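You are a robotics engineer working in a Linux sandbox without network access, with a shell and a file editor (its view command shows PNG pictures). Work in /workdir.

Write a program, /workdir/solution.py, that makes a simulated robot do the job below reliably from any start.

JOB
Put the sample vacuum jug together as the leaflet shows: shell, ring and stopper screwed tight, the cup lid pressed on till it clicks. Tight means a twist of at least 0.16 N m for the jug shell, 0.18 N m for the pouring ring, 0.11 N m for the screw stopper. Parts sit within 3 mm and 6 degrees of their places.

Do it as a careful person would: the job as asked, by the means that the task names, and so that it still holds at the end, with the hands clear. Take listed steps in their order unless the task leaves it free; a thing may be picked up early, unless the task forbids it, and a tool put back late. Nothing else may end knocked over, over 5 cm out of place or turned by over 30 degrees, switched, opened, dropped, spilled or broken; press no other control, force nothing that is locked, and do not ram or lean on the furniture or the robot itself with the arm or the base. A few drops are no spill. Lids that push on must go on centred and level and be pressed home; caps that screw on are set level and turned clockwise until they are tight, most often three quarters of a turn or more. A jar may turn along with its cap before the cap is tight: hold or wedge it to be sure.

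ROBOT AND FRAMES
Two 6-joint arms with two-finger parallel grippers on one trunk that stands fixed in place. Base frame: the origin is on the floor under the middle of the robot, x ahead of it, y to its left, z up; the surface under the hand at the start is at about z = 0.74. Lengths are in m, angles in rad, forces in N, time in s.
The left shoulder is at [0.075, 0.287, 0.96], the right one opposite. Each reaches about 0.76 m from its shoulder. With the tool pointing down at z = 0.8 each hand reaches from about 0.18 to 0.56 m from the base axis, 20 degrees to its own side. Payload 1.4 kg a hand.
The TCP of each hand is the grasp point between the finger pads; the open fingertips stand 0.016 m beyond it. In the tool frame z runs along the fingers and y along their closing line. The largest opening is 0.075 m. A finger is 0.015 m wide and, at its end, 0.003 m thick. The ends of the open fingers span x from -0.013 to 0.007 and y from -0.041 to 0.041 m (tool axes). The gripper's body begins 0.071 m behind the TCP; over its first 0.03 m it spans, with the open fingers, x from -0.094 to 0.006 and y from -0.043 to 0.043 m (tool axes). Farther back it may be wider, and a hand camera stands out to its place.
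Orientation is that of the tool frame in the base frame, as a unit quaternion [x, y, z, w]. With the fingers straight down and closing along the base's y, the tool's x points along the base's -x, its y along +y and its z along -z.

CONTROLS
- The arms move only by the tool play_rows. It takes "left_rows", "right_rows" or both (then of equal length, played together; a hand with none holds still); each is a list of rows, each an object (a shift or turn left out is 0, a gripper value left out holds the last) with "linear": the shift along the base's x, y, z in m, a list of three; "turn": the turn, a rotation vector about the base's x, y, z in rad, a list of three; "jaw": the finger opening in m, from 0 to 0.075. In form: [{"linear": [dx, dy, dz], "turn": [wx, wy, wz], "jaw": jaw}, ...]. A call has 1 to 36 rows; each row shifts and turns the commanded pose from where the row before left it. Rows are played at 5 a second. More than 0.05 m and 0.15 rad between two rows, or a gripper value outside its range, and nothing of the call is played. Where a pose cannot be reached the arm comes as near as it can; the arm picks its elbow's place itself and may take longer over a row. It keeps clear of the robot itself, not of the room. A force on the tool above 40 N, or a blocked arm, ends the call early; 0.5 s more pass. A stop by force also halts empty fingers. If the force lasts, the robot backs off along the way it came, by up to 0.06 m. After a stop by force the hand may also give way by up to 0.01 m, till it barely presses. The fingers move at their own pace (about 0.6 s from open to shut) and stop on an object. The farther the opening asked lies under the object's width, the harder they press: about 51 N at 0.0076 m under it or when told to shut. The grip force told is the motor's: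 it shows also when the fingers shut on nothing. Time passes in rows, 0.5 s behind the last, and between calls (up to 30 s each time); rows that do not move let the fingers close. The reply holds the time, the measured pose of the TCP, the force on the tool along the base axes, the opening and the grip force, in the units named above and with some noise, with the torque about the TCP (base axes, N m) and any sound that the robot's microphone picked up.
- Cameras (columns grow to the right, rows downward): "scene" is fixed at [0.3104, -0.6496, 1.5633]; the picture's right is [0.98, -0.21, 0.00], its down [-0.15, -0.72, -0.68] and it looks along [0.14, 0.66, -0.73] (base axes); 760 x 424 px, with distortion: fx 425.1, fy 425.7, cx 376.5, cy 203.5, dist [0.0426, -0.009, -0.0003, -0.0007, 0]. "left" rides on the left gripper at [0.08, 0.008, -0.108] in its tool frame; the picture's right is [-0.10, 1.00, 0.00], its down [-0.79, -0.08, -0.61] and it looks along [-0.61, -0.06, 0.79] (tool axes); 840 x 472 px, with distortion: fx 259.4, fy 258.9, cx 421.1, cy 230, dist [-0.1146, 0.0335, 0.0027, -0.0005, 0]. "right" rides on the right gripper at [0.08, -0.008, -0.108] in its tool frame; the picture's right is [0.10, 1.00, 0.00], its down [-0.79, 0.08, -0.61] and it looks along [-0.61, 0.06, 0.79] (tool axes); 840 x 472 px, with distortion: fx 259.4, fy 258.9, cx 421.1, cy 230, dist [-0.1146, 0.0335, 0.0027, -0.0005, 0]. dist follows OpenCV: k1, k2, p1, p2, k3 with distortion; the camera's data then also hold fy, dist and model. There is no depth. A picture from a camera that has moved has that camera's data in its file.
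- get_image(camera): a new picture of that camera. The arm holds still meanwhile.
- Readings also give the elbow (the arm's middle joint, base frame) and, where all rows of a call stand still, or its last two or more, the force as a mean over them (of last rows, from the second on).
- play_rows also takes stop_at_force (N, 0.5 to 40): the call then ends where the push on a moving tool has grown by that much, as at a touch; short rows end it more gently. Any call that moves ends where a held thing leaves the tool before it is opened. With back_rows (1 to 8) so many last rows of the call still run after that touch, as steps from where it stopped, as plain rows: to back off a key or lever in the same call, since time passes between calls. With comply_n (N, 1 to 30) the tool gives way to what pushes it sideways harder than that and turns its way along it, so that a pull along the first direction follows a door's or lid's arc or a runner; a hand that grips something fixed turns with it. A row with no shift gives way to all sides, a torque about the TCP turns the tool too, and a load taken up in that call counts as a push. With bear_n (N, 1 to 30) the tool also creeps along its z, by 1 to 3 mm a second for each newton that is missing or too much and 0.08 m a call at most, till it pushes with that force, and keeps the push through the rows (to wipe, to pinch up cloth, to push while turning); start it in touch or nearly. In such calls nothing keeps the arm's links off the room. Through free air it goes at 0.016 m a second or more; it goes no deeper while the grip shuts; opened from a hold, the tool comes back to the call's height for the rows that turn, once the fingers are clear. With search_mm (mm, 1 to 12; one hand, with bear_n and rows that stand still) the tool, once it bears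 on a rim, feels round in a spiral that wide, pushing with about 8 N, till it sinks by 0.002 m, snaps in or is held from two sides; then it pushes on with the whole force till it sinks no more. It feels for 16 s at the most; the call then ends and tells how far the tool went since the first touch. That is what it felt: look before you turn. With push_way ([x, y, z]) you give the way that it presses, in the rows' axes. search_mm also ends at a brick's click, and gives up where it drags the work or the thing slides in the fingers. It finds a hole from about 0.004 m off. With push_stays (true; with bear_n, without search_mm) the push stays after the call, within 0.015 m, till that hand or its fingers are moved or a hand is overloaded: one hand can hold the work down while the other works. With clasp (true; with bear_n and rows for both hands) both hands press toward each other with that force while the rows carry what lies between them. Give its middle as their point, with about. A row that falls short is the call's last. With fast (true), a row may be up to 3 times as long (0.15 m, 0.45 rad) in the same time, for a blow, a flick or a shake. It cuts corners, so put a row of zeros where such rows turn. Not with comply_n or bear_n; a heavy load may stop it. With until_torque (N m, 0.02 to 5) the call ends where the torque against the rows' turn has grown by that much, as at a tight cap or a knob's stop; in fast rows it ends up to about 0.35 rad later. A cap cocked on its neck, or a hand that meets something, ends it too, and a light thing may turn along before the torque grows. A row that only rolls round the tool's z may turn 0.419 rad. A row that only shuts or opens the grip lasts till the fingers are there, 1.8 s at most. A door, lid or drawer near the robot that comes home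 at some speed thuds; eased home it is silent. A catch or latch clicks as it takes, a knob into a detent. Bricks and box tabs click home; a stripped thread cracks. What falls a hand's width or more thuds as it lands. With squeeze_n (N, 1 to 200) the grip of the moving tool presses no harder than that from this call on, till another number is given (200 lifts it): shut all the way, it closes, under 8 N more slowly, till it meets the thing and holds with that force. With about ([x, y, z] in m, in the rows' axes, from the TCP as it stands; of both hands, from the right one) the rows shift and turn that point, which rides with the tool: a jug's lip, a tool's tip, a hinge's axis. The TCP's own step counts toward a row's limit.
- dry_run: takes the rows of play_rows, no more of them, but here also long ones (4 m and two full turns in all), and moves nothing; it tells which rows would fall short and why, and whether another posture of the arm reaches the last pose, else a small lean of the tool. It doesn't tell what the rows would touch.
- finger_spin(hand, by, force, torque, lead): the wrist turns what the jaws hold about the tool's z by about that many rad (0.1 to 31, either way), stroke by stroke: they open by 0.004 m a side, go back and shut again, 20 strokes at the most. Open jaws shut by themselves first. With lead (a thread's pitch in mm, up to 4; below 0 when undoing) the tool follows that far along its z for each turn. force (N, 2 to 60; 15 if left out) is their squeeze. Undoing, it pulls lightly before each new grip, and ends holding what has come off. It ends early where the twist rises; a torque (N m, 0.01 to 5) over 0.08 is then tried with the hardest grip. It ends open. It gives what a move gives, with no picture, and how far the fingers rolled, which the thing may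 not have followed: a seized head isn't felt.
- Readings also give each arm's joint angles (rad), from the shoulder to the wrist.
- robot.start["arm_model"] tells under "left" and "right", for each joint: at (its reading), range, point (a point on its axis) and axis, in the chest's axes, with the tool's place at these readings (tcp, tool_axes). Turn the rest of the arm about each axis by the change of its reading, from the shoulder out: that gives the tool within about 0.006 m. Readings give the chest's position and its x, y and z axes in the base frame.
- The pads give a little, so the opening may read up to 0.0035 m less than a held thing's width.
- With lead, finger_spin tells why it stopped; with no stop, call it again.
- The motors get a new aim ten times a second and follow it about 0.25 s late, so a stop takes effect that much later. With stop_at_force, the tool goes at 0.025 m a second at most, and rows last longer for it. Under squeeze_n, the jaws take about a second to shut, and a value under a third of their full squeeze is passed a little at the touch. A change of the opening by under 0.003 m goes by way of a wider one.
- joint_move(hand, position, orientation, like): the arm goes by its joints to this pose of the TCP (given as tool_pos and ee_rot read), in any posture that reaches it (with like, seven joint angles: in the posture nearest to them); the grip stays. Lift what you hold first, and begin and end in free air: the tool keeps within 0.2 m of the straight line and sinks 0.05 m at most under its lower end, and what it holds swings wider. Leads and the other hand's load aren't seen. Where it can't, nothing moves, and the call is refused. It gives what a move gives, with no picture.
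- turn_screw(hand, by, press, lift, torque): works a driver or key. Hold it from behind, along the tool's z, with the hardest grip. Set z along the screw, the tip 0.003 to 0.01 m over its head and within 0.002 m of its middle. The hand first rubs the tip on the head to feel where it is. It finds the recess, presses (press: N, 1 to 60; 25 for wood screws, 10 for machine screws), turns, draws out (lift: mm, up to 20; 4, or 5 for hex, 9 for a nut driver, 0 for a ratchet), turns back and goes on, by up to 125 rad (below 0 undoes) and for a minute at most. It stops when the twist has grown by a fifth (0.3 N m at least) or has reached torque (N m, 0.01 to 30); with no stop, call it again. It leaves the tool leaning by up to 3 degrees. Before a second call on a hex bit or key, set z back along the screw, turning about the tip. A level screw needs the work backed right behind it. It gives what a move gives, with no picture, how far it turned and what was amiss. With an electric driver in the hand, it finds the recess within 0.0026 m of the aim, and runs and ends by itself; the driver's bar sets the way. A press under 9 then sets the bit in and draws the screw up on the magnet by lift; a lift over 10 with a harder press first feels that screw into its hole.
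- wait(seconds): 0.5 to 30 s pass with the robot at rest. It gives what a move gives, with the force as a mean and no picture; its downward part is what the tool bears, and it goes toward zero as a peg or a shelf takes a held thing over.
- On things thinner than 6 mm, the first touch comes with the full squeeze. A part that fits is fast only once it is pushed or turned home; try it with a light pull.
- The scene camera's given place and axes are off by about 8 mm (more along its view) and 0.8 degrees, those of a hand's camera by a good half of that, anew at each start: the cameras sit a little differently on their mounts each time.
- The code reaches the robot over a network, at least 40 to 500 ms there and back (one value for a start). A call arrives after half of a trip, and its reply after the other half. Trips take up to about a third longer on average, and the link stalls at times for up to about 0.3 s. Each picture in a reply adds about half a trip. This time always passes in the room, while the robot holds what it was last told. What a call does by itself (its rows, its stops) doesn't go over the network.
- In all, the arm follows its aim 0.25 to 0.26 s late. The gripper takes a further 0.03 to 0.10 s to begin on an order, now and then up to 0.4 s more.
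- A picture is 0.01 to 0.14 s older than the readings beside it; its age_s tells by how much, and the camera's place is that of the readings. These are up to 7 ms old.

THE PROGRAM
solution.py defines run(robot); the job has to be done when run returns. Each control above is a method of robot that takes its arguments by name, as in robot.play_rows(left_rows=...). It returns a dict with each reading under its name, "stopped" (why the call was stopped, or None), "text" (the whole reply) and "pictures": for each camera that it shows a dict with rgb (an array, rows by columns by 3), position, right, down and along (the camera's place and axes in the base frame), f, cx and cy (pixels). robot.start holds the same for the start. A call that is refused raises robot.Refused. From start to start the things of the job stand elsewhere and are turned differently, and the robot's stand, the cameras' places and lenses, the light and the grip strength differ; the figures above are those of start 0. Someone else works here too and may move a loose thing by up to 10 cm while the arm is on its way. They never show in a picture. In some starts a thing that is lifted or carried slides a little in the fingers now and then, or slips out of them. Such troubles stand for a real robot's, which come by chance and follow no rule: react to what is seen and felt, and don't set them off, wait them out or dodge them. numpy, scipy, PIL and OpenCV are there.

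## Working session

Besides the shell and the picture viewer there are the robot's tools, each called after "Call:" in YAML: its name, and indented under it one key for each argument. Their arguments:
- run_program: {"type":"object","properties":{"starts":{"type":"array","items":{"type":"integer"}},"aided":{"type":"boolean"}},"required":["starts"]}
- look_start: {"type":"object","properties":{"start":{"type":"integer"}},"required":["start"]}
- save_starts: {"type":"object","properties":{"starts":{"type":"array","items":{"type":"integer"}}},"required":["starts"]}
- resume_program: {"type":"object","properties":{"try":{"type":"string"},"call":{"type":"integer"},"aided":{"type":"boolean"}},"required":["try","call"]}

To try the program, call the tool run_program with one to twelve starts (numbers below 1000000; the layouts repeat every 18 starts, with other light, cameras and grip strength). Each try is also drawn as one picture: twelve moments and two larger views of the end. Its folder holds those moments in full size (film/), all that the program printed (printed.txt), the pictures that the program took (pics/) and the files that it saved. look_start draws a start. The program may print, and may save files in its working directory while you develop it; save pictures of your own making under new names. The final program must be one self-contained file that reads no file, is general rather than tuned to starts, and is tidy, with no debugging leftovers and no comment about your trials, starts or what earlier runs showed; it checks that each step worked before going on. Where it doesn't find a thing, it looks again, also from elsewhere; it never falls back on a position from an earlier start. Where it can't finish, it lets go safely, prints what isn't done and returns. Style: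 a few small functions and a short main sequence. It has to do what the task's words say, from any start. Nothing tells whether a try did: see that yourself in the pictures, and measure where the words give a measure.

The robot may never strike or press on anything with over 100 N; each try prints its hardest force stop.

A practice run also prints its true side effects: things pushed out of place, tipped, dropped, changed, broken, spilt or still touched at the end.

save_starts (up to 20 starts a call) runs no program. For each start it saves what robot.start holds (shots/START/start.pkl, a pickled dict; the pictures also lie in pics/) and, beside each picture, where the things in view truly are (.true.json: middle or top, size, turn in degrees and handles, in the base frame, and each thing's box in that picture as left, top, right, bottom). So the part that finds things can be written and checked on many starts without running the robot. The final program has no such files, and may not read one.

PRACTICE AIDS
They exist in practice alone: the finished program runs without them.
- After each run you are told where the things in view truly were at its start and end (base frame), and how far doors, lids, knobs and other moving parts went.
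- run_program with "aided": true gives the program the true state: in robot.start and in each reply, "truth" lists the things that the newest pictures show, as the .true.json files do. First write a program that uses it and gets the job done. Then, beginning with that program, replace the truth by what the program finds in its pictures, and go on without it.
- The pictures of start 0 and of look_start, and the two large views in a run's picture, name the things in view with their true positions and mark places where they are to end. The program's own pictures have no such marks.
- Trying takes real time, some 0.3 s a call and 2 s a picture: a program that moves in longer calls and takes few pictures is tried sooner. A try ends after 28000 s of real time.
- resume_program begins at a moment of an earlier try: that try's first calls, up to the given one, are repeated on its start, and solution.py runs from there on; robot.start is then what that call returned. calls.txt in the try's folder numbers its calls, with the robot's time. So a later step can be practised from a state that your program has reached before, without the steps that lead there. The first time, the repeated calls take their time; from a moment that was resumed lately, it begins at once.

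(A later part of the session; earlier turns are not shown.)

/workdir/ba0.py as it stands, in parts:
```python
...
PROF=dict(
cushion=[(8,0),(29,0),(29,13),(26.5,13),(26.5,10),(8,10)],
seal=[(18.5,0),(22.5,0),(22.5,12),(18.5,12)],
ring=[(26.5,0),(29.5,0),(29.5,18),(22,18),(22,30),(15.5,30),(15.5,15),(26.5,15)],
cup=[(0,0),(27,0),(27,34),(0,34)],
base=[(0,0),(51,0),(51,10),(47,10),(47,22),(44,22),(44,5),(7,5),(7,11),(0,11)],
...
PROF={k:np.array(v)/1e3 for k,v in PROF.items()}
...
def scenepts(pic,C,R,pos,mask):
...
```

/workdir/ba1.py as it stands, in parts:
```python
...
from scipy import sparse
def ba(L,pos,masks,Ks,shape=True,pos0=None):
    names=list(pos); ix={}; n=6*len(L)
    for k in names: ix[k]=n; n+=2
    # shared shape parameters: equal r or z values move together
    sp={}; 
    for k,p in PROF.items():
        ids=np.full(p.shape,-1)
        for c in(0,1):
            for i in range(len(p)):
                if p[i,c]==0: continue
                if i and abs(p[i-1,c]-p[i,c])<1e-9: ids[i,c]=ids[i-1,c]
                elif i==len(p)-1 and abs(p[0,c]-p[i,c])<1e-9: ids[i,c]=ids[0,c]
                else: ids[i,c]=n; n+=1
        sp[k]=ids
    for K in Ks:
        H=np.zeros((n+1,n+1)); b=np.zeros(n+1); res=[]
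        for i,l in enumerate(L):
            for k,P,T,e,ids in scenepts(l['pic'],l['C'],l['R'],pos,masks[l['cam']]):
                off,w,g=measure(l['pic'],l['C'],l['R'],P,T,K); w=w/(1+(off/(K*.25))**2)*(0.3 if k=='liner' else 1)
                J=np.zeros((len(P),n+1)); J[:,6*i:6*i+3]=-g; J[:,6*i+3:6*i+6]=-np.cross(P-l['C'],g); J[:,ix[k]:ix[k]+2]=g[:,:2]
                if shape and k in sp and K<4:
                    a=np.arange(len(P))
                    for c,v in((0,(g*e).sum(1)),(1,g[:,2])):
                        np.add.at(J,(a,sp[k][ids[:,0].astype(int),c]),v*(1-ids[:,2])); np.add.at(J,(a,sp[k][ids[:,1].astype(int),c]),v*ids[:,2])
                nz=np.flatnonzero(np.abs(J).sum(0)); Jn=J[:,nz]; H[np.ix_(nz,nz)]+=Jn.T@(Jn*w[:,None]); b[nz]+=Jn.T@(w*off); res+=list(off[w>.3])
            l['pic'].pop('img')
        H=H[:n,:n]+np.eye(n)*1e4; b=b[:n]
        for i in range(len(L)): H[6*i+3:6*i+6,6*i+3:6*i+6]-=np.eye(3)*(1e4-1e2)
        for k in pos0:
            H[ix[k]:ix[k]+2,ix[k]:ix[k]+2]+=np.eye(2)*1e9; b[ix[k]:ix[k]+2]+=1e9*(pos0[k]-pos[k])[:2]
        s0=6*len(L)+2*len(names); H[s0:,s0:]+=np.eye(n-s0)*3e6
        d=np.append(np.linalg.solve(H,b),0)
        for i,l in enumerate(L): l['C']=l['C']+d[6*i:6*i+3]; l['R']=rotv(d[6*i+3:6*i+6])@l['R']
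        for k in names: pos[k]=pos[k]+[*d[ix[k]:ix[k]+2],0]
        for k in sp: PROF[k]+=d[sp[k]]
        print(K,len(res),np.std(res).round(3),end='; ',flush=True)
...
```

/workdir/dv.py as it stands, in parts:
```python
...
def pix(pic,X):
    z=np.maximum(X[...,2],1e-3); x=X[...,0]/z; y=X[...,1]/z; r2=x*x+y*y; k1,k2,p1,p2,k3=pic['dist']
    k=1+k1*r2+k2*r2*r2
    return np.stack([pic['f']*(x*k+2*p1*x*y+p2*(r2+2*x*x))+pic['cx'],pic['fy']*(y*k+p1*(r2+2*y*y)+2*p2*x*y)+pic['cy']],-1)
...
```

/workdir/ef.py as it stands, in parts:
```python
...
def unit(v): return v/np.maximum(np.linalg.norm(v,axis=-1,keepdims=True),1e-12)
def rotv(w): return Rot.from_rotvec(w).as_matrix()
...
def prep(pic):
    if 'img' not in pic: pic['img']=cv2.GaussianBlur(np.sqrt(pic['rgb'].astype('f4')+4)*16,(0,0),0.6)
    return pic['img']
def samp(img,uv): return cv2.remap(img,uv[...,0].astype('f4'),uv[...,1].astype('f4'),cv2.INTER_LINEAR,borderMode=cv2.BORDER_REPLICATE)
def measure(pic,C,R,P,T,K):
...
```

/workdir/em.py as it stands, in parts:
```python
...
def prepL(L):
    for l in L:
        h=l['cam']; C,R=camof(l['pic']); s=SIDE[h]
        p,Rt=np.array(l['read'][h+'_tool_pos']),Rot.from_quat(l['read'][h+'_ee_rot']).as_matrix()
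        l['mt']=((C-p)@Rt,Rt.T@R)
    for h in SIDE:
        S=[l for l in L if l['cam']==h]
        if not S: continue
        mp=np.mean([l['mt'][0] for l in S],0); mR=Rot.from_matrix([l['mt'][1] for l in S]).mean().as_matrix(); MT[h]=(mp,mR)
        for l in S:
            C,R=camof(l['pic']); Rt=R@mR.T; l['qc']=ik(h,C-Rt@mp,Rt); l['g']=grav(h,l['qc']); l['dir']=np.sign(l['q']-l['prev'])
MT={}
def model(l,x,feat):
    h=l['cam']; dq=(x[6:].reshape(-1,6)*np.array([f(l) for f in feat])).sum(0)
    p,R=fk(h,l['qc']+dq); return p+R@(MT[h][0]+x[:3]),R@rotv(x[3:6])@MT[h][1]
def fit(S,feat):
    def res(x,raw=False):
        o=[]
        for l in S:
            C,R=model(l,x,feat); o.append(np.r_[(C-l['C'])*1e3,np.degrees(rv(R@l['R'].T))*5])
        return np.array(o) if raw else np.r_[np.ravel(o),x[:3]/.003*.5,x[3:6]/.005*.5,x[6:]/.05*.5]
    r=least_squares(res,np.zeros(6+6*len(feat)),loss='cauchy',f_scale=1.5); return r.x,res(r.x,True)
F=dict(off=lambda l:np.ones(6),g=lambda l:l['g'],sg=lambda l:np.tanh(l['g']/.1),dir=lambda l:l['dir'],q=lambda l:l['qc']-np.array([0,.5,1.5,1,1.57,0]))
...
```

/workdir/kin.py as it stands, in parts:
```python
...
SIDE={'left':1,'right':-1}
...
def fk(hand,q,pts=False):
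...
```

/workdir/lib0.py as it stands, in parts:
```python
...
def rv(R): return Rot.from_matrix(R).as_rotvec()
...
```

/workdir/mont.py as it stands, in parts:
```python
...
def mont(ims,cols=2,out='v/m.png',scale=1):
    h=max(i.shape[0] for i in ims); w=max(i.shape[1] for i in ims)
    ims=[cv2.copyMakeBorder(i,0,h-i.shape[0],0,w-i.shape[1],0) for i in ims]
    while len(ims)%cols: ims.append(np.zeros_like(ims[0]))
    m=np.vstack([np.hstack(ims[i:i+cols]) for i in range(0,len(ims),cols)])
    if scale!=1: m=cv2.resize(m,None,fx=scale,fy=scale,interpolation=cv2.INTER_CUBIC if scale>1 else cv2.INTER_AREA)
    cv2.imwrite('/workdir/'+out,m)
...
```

```bash
cd /workdir; python3 - <<'E'
import re
s=open('ba1.py').read()
s=s.replace("def ba(L,pos,masks,Ks,shape=True,pos0=None):","def ba(L,pos,masks,Ks,shape=True,pos0=None,intr=False,fixsize=False):")
s=s.replace("    # shared shape","    ci={'left':n,'right':n+5}; n+=10; s0=n\n    # shared shape")
s=s.replace("                if p[i,c]==0: continue","                if p[i,c]==0 or (fixsize and k not in('post','wring') and p[i,c]==p[:,c].max()): continue")
s=s.replace("                if shape and","""                if intr:
                    pic=l['pic']; X=(P-l['C'])@l['R']; u=pix(pic,X); t=unit(pix(pic,X+1e-4*T@l['R'])-u); nn=np.c_[t[:,1],-t[:,0]]; xy=X[:,:2]/X[:,2:]; r2=(xy**2).sum(1); rad=(nn*xy).sum(1)*pic['f']
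                    J[:,ci[l['cam']]:ci[l['cam']]+5]=np.c_[(nn*(u-[pic['cx'],pic['cy']])).sum(1),nn*100,rad*r2,rad*r2*r2]
                if shape and""")
s=s.replace("s0=6*len(L)+2*len(names); ","")
s=s.replace("        for k in sp: PROF","""        for l in L:
            p=l['pic']; e=d[ci[l['cam']]:]; p['f']*=1+e[0]; p['fy']*=1+e[0]; p['cx']+=e[1]*100; p['cy']+=e[2]*100; p['dist']=p['dist']+[e[3],e[4],0,0,0]
        for k in sp: PROF""")
open('ba1.py','w').write(s)
E
cat > ba2.py <<'E'
from ba1 import *
import em
L,pos,masks,PR=pickle.load(open(sys.argv[1]+'/ba.pkl','rb')); em.prepL(L)
for k in('post','wring'): PROF[k]=PR[k]
pos0={k:v.copy() for k,v in pos.items() if k not in('post','wring')}
for it in range(3):
    for h in SIDE:
        S=[l for l in L if l['cam']==h]; x,r=em.fit(S,[em.F['off']]); print(h,np.median(np.abs(r),0).round(2),(x[:3]*1e3).round(1),np.degrees(x[3:]).round(2))
        for l in S: l['C'],l['R']=em.model(l,x,[em.F['off']])
    ba(L,pos,masks,[6,4,3,2,2] if it<2 else [3,2,2,2,2,2,2],it==2,pos0,intr=it>0,fixsize=True); print()
    for l in(L[0],L[-1]): print({k:np.round(l['pic'][k],4) for k in('f','cx','cy','dist')})
for k in pos: print(k,pos[k],(PROF[k]*1e3).round(1).tolist() if k in PROF else '')
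pickle.dump((L,pos,masks,PROF),open(sys.argv[1]+'/ba.pkl','wb'))
E
python3 ba2.py runs/003_start0; python3 em.py runs/003_start0 | tail -24
```

```text
left [0.9  0.92 1.21 0.68 0.36 0.61] [-5.2 -0.6  5.8] [ 0.18  0.13  0.02  0.85  0.97 -0.97  1.76  3.14 -1.85]
right [2.06 2.23 3.47 0.91 0.65 0.62] [-10.4  -4.2  12.1] [ 0.54  0.02  0.09 -0.73  2.65 -2.92  5.49 -0.41  2.13]
6 24988 1.194; 4 23358 0.779; 3 21681 0.584; 2 17398 0.396; 2 18006 0.392; 
{'f': np.float64(259.4), 'cx': np.float64(421.1), 'cy': np.float64(230.0), 'dist': array([-0.1146,  0.0335,  0.0027, -0.0005,  0.    ])}
{'f': np.float64(259.4), 'cx': np.float64(421.1), 'cy': np.float64(230.0), 'dist': array([-0.1146,  0.0335,  0.0027, -0.0005,  0.    ])}
left [1.26 0.7  0.98 1.03 0.55 0.55] [-4.5 -0.1  5.9] [ 0.27  0.14  0.01  0.99  1.34 -1.81  2.31  3.21 -1.69]
right [2.21 1.24 1.89 1.59 1.52 0.77] [-10.3  -4.9  10.2] [-0.04 -0.33  0.1  -0.63  2.74 -2.58  5.11  0.17  2.29]
6 26410 1.194; 4 24619 0.775; 3 23078 0.579; 2 18760 0.393; 2 19468 0.389; 
{'f': np.float64(259.4582), 'cx': np.float64(420.78), 'cy': np.float64(229.2485), 'dist': array([-0.113 ,  0.0336,  0.0027, -0.0005,  0.    ])}
{'f': np.float64(259.3122), 'cx': np.float64(420.4599), 'cy': np.float64(229.7425), 'dist': array([-0.1163,  0.0337,  0.0027, -0.0005,  0.    ])}
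left [0.85 0.75 1.01 1.04 0.46 0.5 ] [-4.3 -0.5  7. ] [ 0.34  0.12  0.02  1.05  1.61 -2.4   2.76  3.26 -1.66]
right [1.94 1.27 2.   1.7  1.89 0.83] [-10.8  -4.5   9.4] [ 0.23 -0.06  0.09 -0.83  2.89 -2.55  4.94 -0.09  2.07]
3 16897 0.633; 2 14095 0.409; 2 15498 0.4; 2 16667 0.391; 2 17573 0.386; 2 18445 0.383; 2 19308 0.382; 
{'f': np.float64(258.1114), 'cx': np.float64(421.0718), 'cy': np.float64(227.9093), 'dist': array([-0.1113,  0.0326,  0.0027, -0.0005,  0.    ])}
{'f': np.float64(258.0367), 'cx': np.float64(420.206), 'cy': np.float64(229.7787), 'dist': array([-0.1156,  0.033 ,  0.0027, -0.0005,  0.    ])}
cushion [0.316  0.1571 0.74  ] [[8.3, 0.0], [29.0, 0.0], [29.0, 13.0], [27.5, 13.0], [27.5, 10.2], [8.3, 10.2]]
liner [0.602 0.075 0.749] [[0.0, 0.0], [24.4, 0.0], [40.0, 14.5], [40.0, 106.6], [21.0, 129.0], [17.0, 129.0], [17.0, 160.0], [15.8, 160.0], [15.8, 120.4], [0.0, 120.4]]
seal [ 0.351 -0.019  0.74 ] [[18.1, 0.0], [22.5, 0.0], [22.5, 12.0], [18.1, 12.0]]
shell [0.532 0.28  0.749] [[0.0, 0.0], [50.5, 0.0], [50.5, 118.1], [45.3, 125.3], [28.5, 140.0], [24.9, 140.0], [24.9, 168.0], [23.4, 168.0], [23.4, 139.6], [0.0, 139.6]]
ring [ 0.455 -0.227  0.749] [[25.4, 0.0], [29.5, 0.0], [29.5, 19.7], [21.7, 19.7], [21.7, 30.0], [15.4, 30.0], [15.4, 15.7], [25.4, 15.7]]
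stopper [ 0.581 -0.375  0.749] [[0.0, 0.0], [12.5, 0.0], [12.5, 31.1], [19.0, 31.1], [19.0, 46.0], [0.0, 46.0]]
cup [ 0.296  -0.1171  0.74  ] [[0.0, 0.0], [27.0, 0.0], [27.0, 34.0], [0.0, 34.0]]
base [ 0.505 -0.08   0.749] [[0.0, 0.0], [51.0, 0.0], [51.0, 10.0], [46.0, 10.0], [46.0, 22.0], [43.4, 22.0], [43.4, 4.8], [6.8, 4.8], [6.8, 10.2], [0.0, 10.2]]
board [ 0.5549 -0.08    0.749 ] 
post [ 0.5453 -0.2706  0.749 ] [[0.0, 0.0], [50.1, 0.0], [50.1, 21.3], [30.4, 21.3], [30.4, 93.8], [25.3, 93.8], [25.3, 110.4], [0.0, 110.4]]
wring [ 0.4307 -0.3561  0.749 ] [[14.5, 0.0], [18.9, 0.0], [18.9, 8.7], [14.5, 8.7]]
left ['off'] med [1.06 0.72 0.7  0.78 0.63 0.51] mount [-5.3 -0.6  9.2] [0.4  0.08 0.02]
[[1.02, 1.74, -2.85, 3.18, 3.25, -1.66]]
left ['off', 'g'] med [1.01 0.61 0.65 0.64 0.63 0.52] mount [-5.  -0.4  9. ] [0.41 0.08 0.02]
[[1.04, 2.26, -2.71, 3.16, 3.27, -1.64], [0.0, 0.05, 0.04, -0.02, 0.15, 0.0]]
left ['off', 'g', 'dir'] med [1.05 0.57 0.68 0.52 0.42 0.48] mount [-4.9 -0.4  8.8] [0.4  0.05 0.02]
[[1.04, 2.51, -2.61, 3.12, 3.26, -1.62], [-0.0, 0.08, 0.08, -0.13, 0.04, 0.0], [-0.06, 0.05, 0.0, -0.1, -0.01, -0.02]]
left ['off', 'g', 'q'] med [0.87 0.79 0.67 0.72 0.69 0.43] mount [-5.2 -0.7  8.7] [0.45 0.06 0.02]
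[[1.23, 1.78, -2.61, 3.18, 3.29, -1.65], [-0.0, 0.0, 0.05, 0.12, -2.34, 0.0], [-0.38, -0.39, -0.11, -0.43, 1.34, 0.05]]
left ['off', 'g', 'sg'] med [1.01 0.6  0.64 0.66 0.64 0.51] mount [-5.  -0.4  9. ] [0.41 0.07 0.02]
[[1.04, 1.13, -1.36, 3.17, 3.27, -1.64], [0.0, 0.05, 0.04, -0.04, 0.52, 0.0], [-0.0, -1.13, 1.36, 0.02, -0.07, 0.0]]
left ['off', 'g', 'dir', 'q'] med [1.02 0.65 0.63 0.57 0.49 0.45] mount [-5.1 -0.6  8.7] [0.42 0.04 0.02]
[[1.2, 2.07, -2.5, 3.12, 3.27, -1.63], [0.0, 0.03, 0.08, -0.04, -1.72, -0.0], [-0.02, 0.05, 0.01, -0.08, -0.01, -0.02], [-0.32, -0.3, -0.07, -0.23, 1.0, 0.05]]
right ['off'] med [2.11 1.28 2.37 1.41 1.62 0.69] mount [-12.3  -5.2  10.5] [0.14 0.13 0.1 ]
[[-0.73, 2.97, -2.48, 4.9, -0.02, 2.09]]
right ['off', 'g'] med [1.58 1.59 1.8  1.02 1.49 0.64] mount [-12.7  -4.6   6.5] [0.27 0.24 0.09]
[[-0.91, 4.56, 0.4, 4.04, -0.2, 1.9], [-0.0, 0.16, 0.52, -1.04, 0.42, 0.0]]
right ['off', 'g', 'dir'] med [1.63 1.58 1.6  0.79 1.64 0.68] mount [-12.8  -4.8   6.7] [0.26 0.25 0.09]
[[-0.9, 4.58, 0.77, 4.07, -0.25, 1.91], [-0.0, 0.17, 0.59, -1.03, -0.34, -0.0], [0.01, -0.05, -0.07, 0.05, 0.18, -0.0]]
right ['off', 'g', 'q'] med [1.78 1.56 1.66 0.65 1.3  0.62] mount [-13.1  -4.    7.2] [0.22 0.16 0.09]
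[[-0.9, -1.11, 3.74, 3.87, -0.17, 1.86], [-0.0, -0.45, 1.14, -1.21, 3.17, 0.0], [-0.13, -4.36, -0.02, 0.99, -1.63, -0.03]]
right ['off', 'g', 'sg'] med [1.68 1.63 1.81 0.82 1.5  0.62] mount [-12.6  -4.6   6.3] [0.29 0.27 0.09]
[[-0.9, 2.31, 0.4, 3.99, -0.22, 1.89], [-0.0, 0.17, 0.6, -1.38, -1.01, -0.0], [-0.0, -2.31, -0.4, 0.17, 0.28, 0.0]]
right ['off', 'g', 'dir', 'q'] med [1.83 1.58 1.73 0.62 1.5  0.68] mount [-13.1  -4.    7.2] [0.22 0.17 0.09]
[[-0.89, -0.66, 3.78, 3.92, -0.18, 1.86], [0.0, -0.4, 1.16, -1.22, 2.45, 0.0], [0.03, -0.02, -0.03, 0.03, 0.11, -0.0], [-0.16, -3.99, 0.11, 0.91, -1.51, -0.03]]
```

```bash
cd /workdir; cat > show2.py <<'E'
from ba0 import *
L,pos,masks,PR=pickle.load(open(sys.argv[1]+'/ba.pkl','rb')); PROF.update(PR)
ims=[]; print('')
for i,l in enumerate(L):
    n=m=0; pts=[]
    for k,P,T,e,ids in scenepts(l['pic'],l['C'],l['R'],pos,masks[l['cam']]):
        off,w,g=measure(l['pic'],l['C'],l['R'],P,T,2); n+=len(P); m+=((w>.3)&(abs(off)<.7)).sum(); pts.append(pix(l['pic'],(P-l['C'])@l['R']))
    print(i,round(m/n,2),end=' | ')
    if str(i) in sys.argv[2:]:
        im=cv2.resize(l['pic']['rgb'][:330,:,::-1],None,fx=2,fy=2,interpolation=cv2.INTER_CUBIC)
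        for u in np.vstack(pts): cv2.circle(im,tuple(((u*2+.5)*16).astype(int)),12,(0,255,255),-1,cv2.LINE_AA,4)
        ims.append(im)
if ims: mont(ims,1)
E
python3 show2.py runs/003_start0 1 13
```

```text
0 0.24 | 1 0.54 | 2 0.32 | 3 0.29 | 4 0.2 | 5 0.61 | 6 0.37 | 7 0.65 | 8 0.23 | 9 0.63 | 10 0.33 | 11 0.61 | 12 0.15 | 13 0.51 | 14 0.63 | 15 0.37 | 16 0.28 | 17 0.59 | 18 0.24 | 19 0.35 | 20 0.17 | 21 0.17 | 22 0.18 | 23 0.18 | 24 0.09 | 25 0.14 | 26 0.53 | 27 0.34 | 28 0.67 | 29 0.63 | 30 0.56 | 31 0.66 | 32 0.42 | 33 0.61 | 34 0.58 | 35 0.51 | 36 0.5 | 37 0.44 | 38 0.62 | 39 0.51 | 40 0.65 | 41 0.55 | 42 0.43 | 43 0.52 | 44 0.57 | 45 0.38 | 46 0.2 | 47 0.3 | 48 0.22 | 49 0.64 | 50 0.31 | 51 0.45 | 
```

View /workdir/v/m.png

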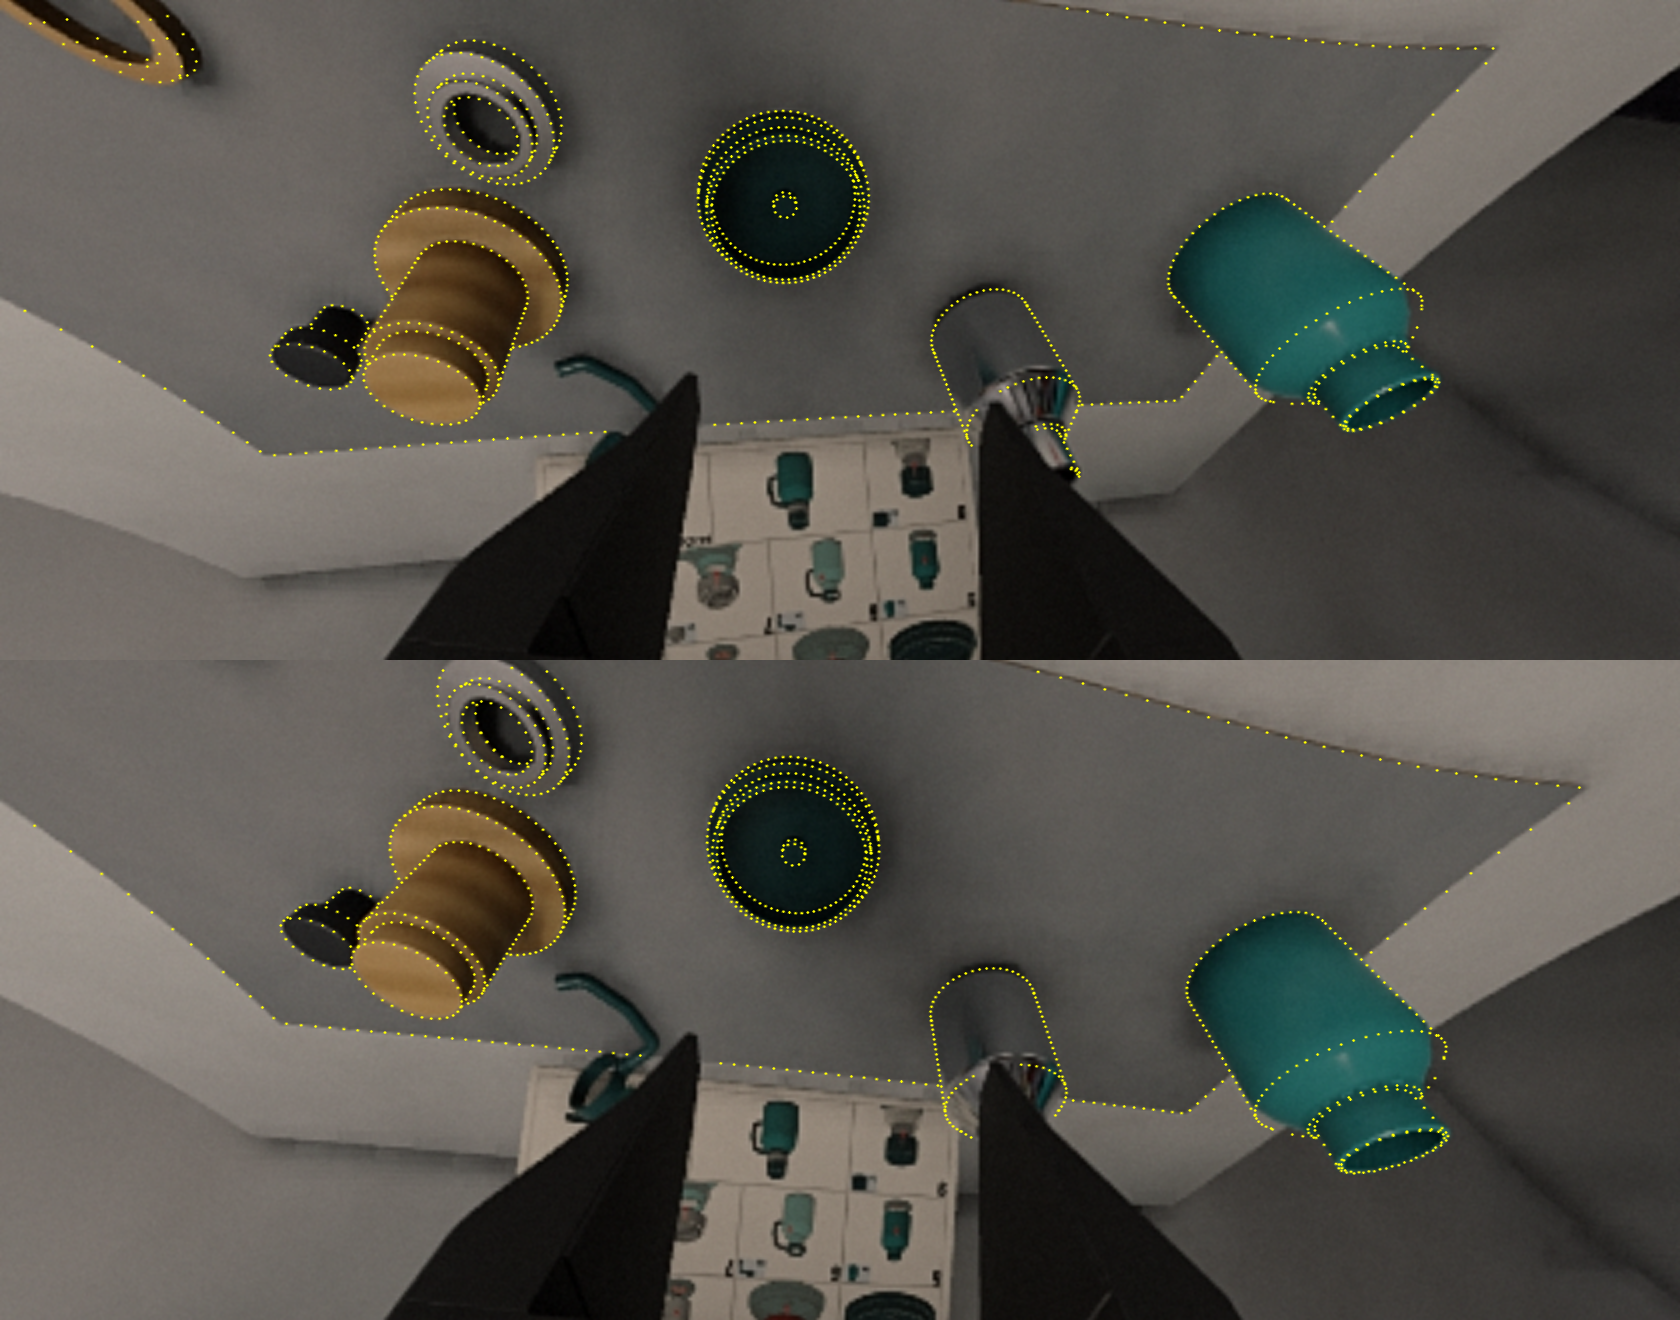

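```bash
cd /workdir; cat >> ef.py <<'E'
def peaks(pic,C,R,P,T,K,M=5):
    X=(P-C)@R; u=pix(pic,X); t=unit(pix(pic,X+1e-4*T@R)-u); n=np.c_[t[:,1],-t[:,0]]
    g=np.stack([((pix(pic,X+1e-5*R[k])-u)*n).sum(1)/1e-5 for k in range(3)],1)
    s=np.arange(-K-1,K+1.01,.5); base=u[:,None]+s[None,:,None]*n[:,None]; img=prep(pic)
    I=sum(samp(img,base+k*t[:,None]) for k in(-1,0,1))/3
    G=np.linalg.norm(I[:,2:]-I[:,:-2],axis=2); l,m,r=G[:,:-2],G[:,1:-1],G[:,2:]
    a=((m>=l)&(m>r))*m; o=s[2:-2]+.25*(l-r)/np.minimum(l-2*m+r,-1e-6)
    k=np.argsort(-a,1)[:,:M]; a=np.take_along_axis(a,k,1); o=np.take_along_axis(o,k,1)
    return np.clip(o,-K-1,K+1),np.clip((a-3)/12,0,1),g
def soft(o,a,d,sig):
    e=a*np.exp(-.5*((o-d[:,None])/sig)**2); S=e.sum(1); 
    return (e*o).sum(1)/(S+1e-9)-d,S/(S+.15),np.log1p(S/.15).sum()
def solve(o,a,J,sd,sigs,tries=0):
    X=[np.zeros(len(sd))]
    if tries:
        k=max(1,len(o)//400); Z=np.random.randn(tries,len(sd))*sd; D=Z@J[::k].T
        sc=np.log1p((a[::k]*np.exp(-.5*((o[::k]-D[:,:,None])/2)**2)).sum(2)/.3).sum(1); X+=list(Z[np.argsort(-sc)[:8]])
    best=None
    for i,x in enumerate(X):
        for sig in (sigs if i==0 else [s for s in sigs if s<=3]):
            for it in range(6):
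                r,w,sc=soft(o,a,J@x,sig); w=w/sig**2
                x=x+1.5*np.linalg.solve(J.T@(J*w[:,None])+np.diag(1/sd**2),J.T@(w*r)-x/sd**2)
        if best is None or sc>best[0]: best=(sc,x)
    return best[1]
E
cat > ba3.py <<'E'
from ba0 import *
import ba0,em
BD=np.array([.16,.44,.749,.74])
def boardpts(b,C,step=0.008):
    c=np.array([[-1,-1],[1,-1],[1,1],[-1,1]])*BD[:2]+b[:2]; P=[];T=[]
    for i in range(4):
        a,e=c[i],c[(i+1)%4]; m=int(np.linalg.norm(e-a)/step); f=(np.arange(m)+.5)/m; t=unit(e-a)
        for z in [BD[2]]+([BD[3]] if (C[:2]-a)@[t[1],-t[0]]>0.05 else []):
            P.append(np.c_[a+f[:,None]*(e-a),np.full(m,z)]); T.append(np.tile([*t,0],(m,1)))
    return np.vstack(P),np.vstack(T)
ba0.boardpts=boardpts
def onecam(l,pos,mask):
    for K,tr in((16,1500),(6,0),(3,0)):
        o=scenepts(l['pic'],l['C'],l['R'],pos,mask); P=np.vstack([x[1] for x in o]); T=np.vstack([x[2] for x in o])
        o,a,g=peaks(l['pic'],l['C'],l['R'],P,T,K); J=np.c_[-g,-np.cross(P-l['C'],g)]
        d=solve(o,a,J,np.array([.006]*3+[.012]*3),[s for s in(8,5,3,2,1.3,.8) if s<=K/2],tr)
        l['C']=l['C']+d[:3]; l['R']=rotv(d[3:])@l['R']
    l['pic'].pop('img'); l['q_']=soft(o,a,J@d,.8)[1].mean()
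def ba(L,pos,masks,n_it,pos0,intr=False):
    names=list(pos); ix={}; n=6*len(L)
    for k in names: ix[k]=n; n+=2
    ci={'left':n,'right':n+5}; n+=10; s0=n; bi=n; n+=4; sp={}
    for k,p in PROF.items():
        ids=np.full(p.shape,-1)
        for c in(0,1):
            for i in range(len(p)):
                if p[i,c]==0: continue
                if i and abs(p[i-1,c]-p[i,c])<1e-9: ids[i,c]=ids[i-1,c]
                elif i==len(p)-1 and abs(p[0,c]-p[i,c])<1e-9: ids[i,c]=ids[0,c]
                else: ids[i,c]=n; n+=1
        sp[k]=ids
    from scipy import sparse
    for it in range(n_it):
        O,A,JJ=[],[],[]
        for i,l in enumerate(L):
            for k,P,T,e,ids in scenepts(l['pic'],l['C'],l['R'],pos,masks[l['cam']]):
                o,am,g=peaks(l['pic'],l['C'],l['R'],P,T,4)
                J=np.zeros((len(P),n+1)); J[:,6*i:6*i+3]=-g; J[:,6*i+3:6*i+6]=-np.cross(P-l['C'],g); J[:,ix[k]:ix[k]+2]=g[:,:2]
                if intr:
                    pic=l['pic']; X=(P-l['C'])@l['R']; u=pix(pic,X); t=unit(pix(pic,X+1e-4*T@l['R'])-u); nn=np.c_[t[:,1],-t[:,0]]; xy=X[:,:2]/X[:,2:]; r2=(xy**2).sum(1); rad=(nn*xy).sum(1)*pic['f']
                    J[:,ci[l['cam']]:ci[l['cam']]+5]=np.c_[(nn*(u-[pic['cx'],pic['cy']])).sum(1),nn*100,rad*r2,rad*r2*r2]
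                if k=='board':
                    J[:,bi:bi+2]=g[:,:2]*np.sign(P-pos[k])[:,:2]*(1-abs(T[:,:2])); top=P[:,2]==BD[2]; J[:,bi+2]=g[:,2]*top; J[:,bi+3]=g[:,2]*~top
                else:
                    a=np.arange(len(P))
                    for c,v in((0,(g*e).sum(1)),(1,g[:,2])):
                        np.add.at(J,(a,sp[k][ids[:,0].astype(int),c]),v*(1-ids[:,2])); np.add.at(J,(a,sp[k][ids[:,1].astype(int),c]),v*ids[:,2])
                O.append(o);A.append(am);JJ.append(sparse.csr_matrix(J[:,:n]))
            l['pic'].pop('img')
        o,a,J=np.vstack(O),np.vstack(A),sparse.vstack(JJ).tocsr()
        W=np.ones(n)*1e2; m=np.zeros(n); W[s0:]=3e6
        for k in pos0: W[ix[k]:ix[k]+2]=1e9; m[ix[k]:ix[k]+2]=(pos0[k]-pos[k])[:2]
        d=np.zeros(n)
        for sig in [1.2]*5+[.8]*12:
            r,w,sc=soft(o,a,J@d,sig); d=d+1.5*np.linalg.solve((J.T@J.multiply(w[:,None])).toarray()+np.diag(W),J.T@(w*r)+W*(m-d))
        d=np.append(d,0)
        for i,l in enumerate(L): l['C']=l['C']+d[6*i:6*i+3]; l['R']=rotv(d[6*i+3:6*i+6])@l['R']
        for k in names: pos[k]=pos[k]+[*d[ix[k]:ix[k]+2],0]
        for l in L:
            p=l['pic']; e=d[ci[l['cam']]:]; p['f']*=1+e[0]; p['fy']*=1+e[0]; p['cx']+=e[1]*100; p['cy']+=e[2]*100; p['dist']=p['dist']+[e[3],e[4],0,0,0]
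        for k in sp: PROF[k]+=d[sp[k]]
        BD[:]+=d[bi:bi+4]
        print(len(o),w.mean().round(3),BD,flush=True)
if __name__=='__main__':
    L,pos,masks,PR=pickle.load(open(sys.argv[1]+'/ba.pkl','rb')); em.prepL(L); PROF.update(PR)
    for l in L: l['pic'].update(f=259.4,fy=258.9,cx=421.1,cy=230.,dist=np.array([-0.1146,0.0335,0.0027,-0.0005,0]))
    PROF['shell']=np.array([(0,0),(50.5,0),(50.5,106),(48.5,116),(43,126),(28.5,140),(25,140),(25,168),(23,168),(23,140),(0,140)])/1e3
    pos0={k:v.copy() for k,v in pos.items() if k not in('post','wring')}
    for it in range(3):
        for h in SIDE:
            S=[l for l in L if l['cam']==h]; x,r=em.fit([l for l in S if l.get('q_',1)>.5],[em.F['off']]); print(h,np.median(np.abs(r),0).round(2),(x[:3]*1e3).round(1),np.degrees(x[3:]).round(2))
            for l in S:
                if l.get('q_',0)<.55: l['C'],l['R']=em.model(l,x,[em.F['off']]); onecam(l,pos,masks[h])
        print(np.round([l['q_'] for l in L],2))
        ba([l for l in L if l['q_']>.5],pos,masks,2,pos0,intr=it>1)
    for l in(L[1],L[28]): print({k:np.round(l['pic'][k],4) for k in('f','cx','cy','dist')})
    for k in pos: print(k,pos[k],(PROF[k]*1e3).round(1).tolist() if k in PROF else '')
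    pickle.dump((L,pos,masks,PROF),open(sys.argv[1]+'/ba3.pkl','wb'))
E
time python3 ba3.py runs/003_start0
```

```text
left [1.06 0.72 0.7  0.78 0.63 0.51] [-5.3 -0.6  9.2] [ 0.4   0.08  0.02  1.02  1.74 -2.85  3.18  3.25 -1.66]
right [2.11 1.28 2.37 1.41 1.62 0.69] [-12.3  -5.2  10.5] [ 0.14  0.13  0.1  -0.73  2.97 -2.48  4.9  -0.02  2.09]
[0.76 0.73 0.71 0.76 0.75 0.76 0.79 0.78 0.75 0.75 0.75 0.75 0.74 0.73 0.77 0.78 0.76 0.76 0.75 0.76 0.76 0.75 0.74 0.73 0.59 0.73 0.73 0.74 0.75 0.73 0.75 0.73 0.71 0.74 0.73 0.67 0.72 0.72 0.74
 0.71 0.74 0.7  0.68 0.69 0.71 0.73 0.72 0.72 0.67 0.74 0.71 0.69]
55106 0.778 [0.1602 0.4399 0.7476 0.7408]
54946 0.784 [0.1601 0.4399 0.7473 0.7406]
left [0.98 1.34 1.43 0.57 0.52 0.48] [-5.3 -0.7  4.9] [ 0.16  0.13  0.03  0.72  1.4  -1.37  1.91  2.97 -1.94]
right [1.9  4.07 1.67 0.56 0.58 0.5 ] [-14.1  -5.9  13.5] [ 0.53 -0.07  0.1  -1.03  2.15 -2.61  5.9  -0.44  1.8 ]
[0.76 0.73 0.71 0.76 0.75 0.76 0.79 0.78 0.75 0.75 0.75 0.75 0.74 0.73 0.77 0.78 0.76 0.76 0.75 0.76 0.76 0.75 0.74 0.73 0.59 0.73 0.73 0.74 0.75 0.73 0.75 0.73 0.71 0.74 0.73 0.67 0.72 0.72 0.74
 0.71 0.74 0.7  0.68 0.69 0.71 0.73 0.72 0.72 0.67 0.74 0.71 0.69]
54777 0.785 [0.1601 0.4399 0.7472 0.7405]
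54680 0.785 [0.1601 0.4399 0.7472 0.7405]
left [0.98 1.26 1.4  0.54 0.47 0.48] [-5.3 -0.6  4.7] [ 0.16  0.13  0.03  0.72  1.43 -1.36  1.88  2.96 -1.94]
right [1.99 3.99 1.63 0.49 0.56 0.49] [-14.2  -6.   13.3] [ 0.53 -0.07  0.1  -1.03  2.16 -2.57  5.87 -0.44  1.8 ]
[0.76 0.73 0.71 0.76 0.75 0.76 0.79 0.78 0.75 0.75 0.75 0.75 0.74 0.73 0.77 0.78 0.76 0.76 0.75 0.76 0.76 0.75 0.74 0.73 0.59 0.73 0.73 0.74 0.75 0.73 0.75 0.73 0.71 0.74 0.73 0.67 0.72 0.72 0.74
 0.71 0.74 0.7  0.68 0.69 0.71 0.73 0.72 0.72 0.67 0.74 0.71 0.69]
54661 0.786 [0.1601 0.4403 0.7473 0.7405]
54802 0.786 [0.1601 0.4403 0.7472 0.7405]
{'f': np.float64(259.0103), 'cx': np.float64(420.2315), 'cy': np.float64(228.765), 'dist': array([-0.1155,  0.0337,  0.0027, -0.0005,  0.    ])}
{'f': np.float64(258.9028), 'cx': np.float64(420.2718), 'cy': np.float64(228.9287), 'dist': array([-0.1156,  0.0339,  0.0027, -0.0005,  0.    ])}
cushion [0.316  0.1571 0.74  ] [[8.3, 0.0], [28.6, 0.0], [28.6, 10.9], [28.8, 10.9], [28.8, 8.0], [8.3, 8.0]]
liner [0.602 0.075 0.749] [[0.0, 0.0], [15.1, 0.0], [39.3, 16.2], [39.3, 97.9], [22.0, 123.1], [15.8, 123.1], [15.8, 158.4], [15.3, 158.4], [15.3, 121.8], [0.0, 121.8]]
seal [ 0.3511 -0.019   0.74  ] [[18.0, 0.0], [22.2, 0.0], [22.2, 10.3], [18.0, 10.3]]
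shell [0.532 0.28  0.749] [[0.0, 0.0], [49.9, 0.0], [49.9, 103.2], [44.4, 115.9], [39.2, 122.8], [30.1, 136.6], [25.4, 136.6], [25.4, 166.1], [22.2, 166.1], [22.2, 140.7], [0.0, 140.7]]
ring [ 0.455 -0.227  0.749] [[26.7, 0.0], [29.6, 0.0], [29.6, 18.6], [21.7, 18.6], [21.7, 27.5], [15.4, 27.5], [15.4, 15.1], [26.7, 15.1]]
stopper [ 0.581 -0.375  0.749] [[0.0, 0.0], [12.2, 0.0], [12.2, 29.2], [18.6, 29.2], [18.6, 43.5], [0.0, 43.5]]
cup [ 0.2961 -0.1171  0.74  ] [[0.0, 0.0], [26.8, 0.0], [26.8, 32.1], [0.0, 32.1]]
base [ 0.5051 -0.08    0.749 ] [[0.0, 0.0], [50.5, 0.0], [50.5, 7.8], [45.1, 7.8], [45.1, 17.8], [44.9, 17.8], [44.9, 0.8], [6.7, 0.8], [6.7, 7.6], [0.0, 7.6]]
board [ 0.5548 -0.08    0.749 ] 
post [ 0.5448 -0.2699  0.749 ] [[0.0, 0.0], [50.3, 0.0], [50.3, 20.5], [30.6, 20.5], [30.6, 93.1], [25.3, 93.1], [25.3, 109.2], [0.0, 109.2]]
wring [ 0.4299 -0.3548  0.749 ] [[13.8, 0.0], [20.0, 0.0], [20.0, 10.6], [13.8, 10.6]]
real	0m41.138s
user	0m44.607s
sys	0m0.896s
```

```bash
cd /workdir; cat > em2.py <<'E'
from em import *
L,pos,masks,PR=pickle.load(open(sys.argv[1]+'/ba3.pkl','rb')); prepL(L)
for l in L: l['C']=l['C']+[0,0,.002]
def fit2(S,name):
    h=S[0]['cam']
    def mod(l,x):
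        dq=x[6:12].copy(); dp=x[6:12].copy(); e=x[12:]
        if 'sep' in name: dp=dp+x[15:21]
        if 'g' in name: dq+=x[21:27]*l['g']; dp+=x[21:27]*l['g']
        if 'dir' in name: dq+=x[27:33]*l['dir']; dp+=x[27:33]*l['dir']
        p=fk(h,l['qc']+dp)[0]; R=fk(h,l['qc']+dq)[1]
        if 'base' in name: p=p+x[12:15]
        return p+R@(MT[h][0]+x[:3]),R@rotv(x[3:6])@MT[h][1]
    def res(x,raw=False):
        o=[]
        for l in S:
            C,R=mod(l,x); o.append(np.r_[(C-l['C'])*1e3,np.degrees(rv(R@l['R'].T))*5])
        return np.array(o) if raw else np.r_[np.ravel(o),x[:3]/.01*.5,x[3:6]/.005*.5,x[6:]/.05*.5]
    r=least_squares(res,np.zeros(33),loss='cauchy',f_scale=1.5); x=r.x; rr=res(x,True)
    print(h,name,'med',np.median(np.abs(rr),0).round(2),'mount',(x[:3]*1e3).round(1),np.degrees(x[3:6]).round(2),'off',np.degrees(x[6:12]).round(2),'base',(x[12:15]*1e3).round(1),*[np.degrees(x[i:i+6]).round(2) for i in(15,21,27) if abs(x[i:i+6]).max()>1e-5])
    return rr
for h in SIDE:
    S=[l for l in L if l['cam']==h]
    for nm in([],['base'],['sep'],['base','g'],['base','dir'],['base','g','dir']): rr=fit2(S,nm)
E
python3 em2.py runs/003_start0
```

```text
left [] med [0.74 1.68 1.48 0.6  0.42 0.45] mount [-6.1 -0.2  5.2] [0.24 0.22 0.02] off [ 0.72  1.46 -1.65  2.25  2.99 -1.99] base [0. 0. 0.]
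left ['base'] med [0.37 0.48 0.63 0.49 0.33 0.46] mount [-5.  -1.   3.6] [0.27 0.19 0.02] off [ 0.92 -0.13  0.39  1.82  3.1  -1.82] base [ 8.  -4.4 -1.9]
left ['sep'] med [0.84 1.04 0.93 0.56 0.41 0.47] mount [-4.2  0.1  5.4] [0.26 0.18 0.03] off [ 0.83  0.92  0.24  0.95  3.07 -1.89] base [-0. -0.  0.] [-0.3  -0.18 -0.86 -0.15 -0.7   1.35]
left ['base', 'g'] med [0.38 0.43 0.41 0.47 0.35 0.42] mount [-4.9 -1.   3.5] [0.26 0.19 0.02] off [ 0.92 -0.45  1.44  1.66  3.09 -1.81] base [ 8.4 -4.7 -2.1] [ 0.   -0.03  0.18 -0.33  0.23  0.  ]
left ['base', 'dir'] med [0.29 0.3  0.51 0.47 0.24 0.22] mount [-4.8 -1.   3. ] [0.26 0.2  0.02] off [ 0.91 -0.07  0.41  1.74  3.09 -1.8 ] base [ 7.8 -4.4 -2. ] [-0.09  0.01 -0.05 -0.03 -0.02 -0.03]
left ['base', 'g', 'dir'] med [0.35 0.25 0.39 0.41 0.32 0.25] mount [-4.8 -1.   2.9] [0.25 0.19 0.02] off [ 0.91 -0.23  1.24  1.63  3.08 -1.81] base [ 8.1 -4.6 -2.1] [ 0.   -0.01  0.15 -0.25  0.15 -0.  ] [-0.09 -0.   -0.04 -0.02 -0.02 -0.03]
right [] med [1.51 3.74 1.41 0.47 0.65 0.45] mount [-15.4  -7.4  12.9] [0.61 0.11 0.03] off [-1.07  2.08 -2.65  6.04 -0.45  1.89] base [0. 0. 0.]
right ['base'] med [0.42 0.48 0.46 0.46 0.4  0.42] mount [-9.8  1.4  8.5] [0.58 0.15 0.02] off [-0.23 -0.32  0.31  5.48 -0.24  2.7 ] base [21.4 -2.6 -4.3]
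right ['sep'] med [1.31 6.21 1.74 0.39 0.3  0.43] mount [-11.9  -5.7  15.3] [0.62 0.14 0.  ] off [-0.39  1.58  0.44  3.45 -0.33  2.56] base [0. 0. 0.] [-1.33 -0.75 -1.93  0.7   0.56  2.9 ]
right ['base', 'g'] med [0.42 0.37 0.34 0.52 0.37 0.36] mount [-9.8  1.3  8.5] [0.54 0.15 0.02] off [-0.15 -0.83  1.25  5.21 -0.21  2.77] base [22.3 -2.6 -4.2] [-0.   -0.05  0.14 -0.46  0.12  0.  ]
right ['base', 'dir'] med [0.48 0.34 0.41 0.53 0.35 0.29] mount [-9.7  1.4  8.2] [0.59 0.14 0.02] off [-0.23 -0.26  0.27  5.47 -0.25  2.69] base [21.3 -2.6 -4.6] [-0.08  0.01 -0.01  0.   -0.01 -0.03]
right ['base', 'g', 'dir'] med [0.47 0.43 0.25 0.53 0.3  0.28] mount [-9.8  1.3  8.4] [0.54 0.14 0.02] off [-0.16 -0.85  0.94  5.19 -0.21  2.75] base [22.  -2.6 -4. ] [ 0.   -0.06  0.08 -0.39  0.16  0.  ] [-0.07 -0.06 -0.    0.01 -0.02 -0.03]
```

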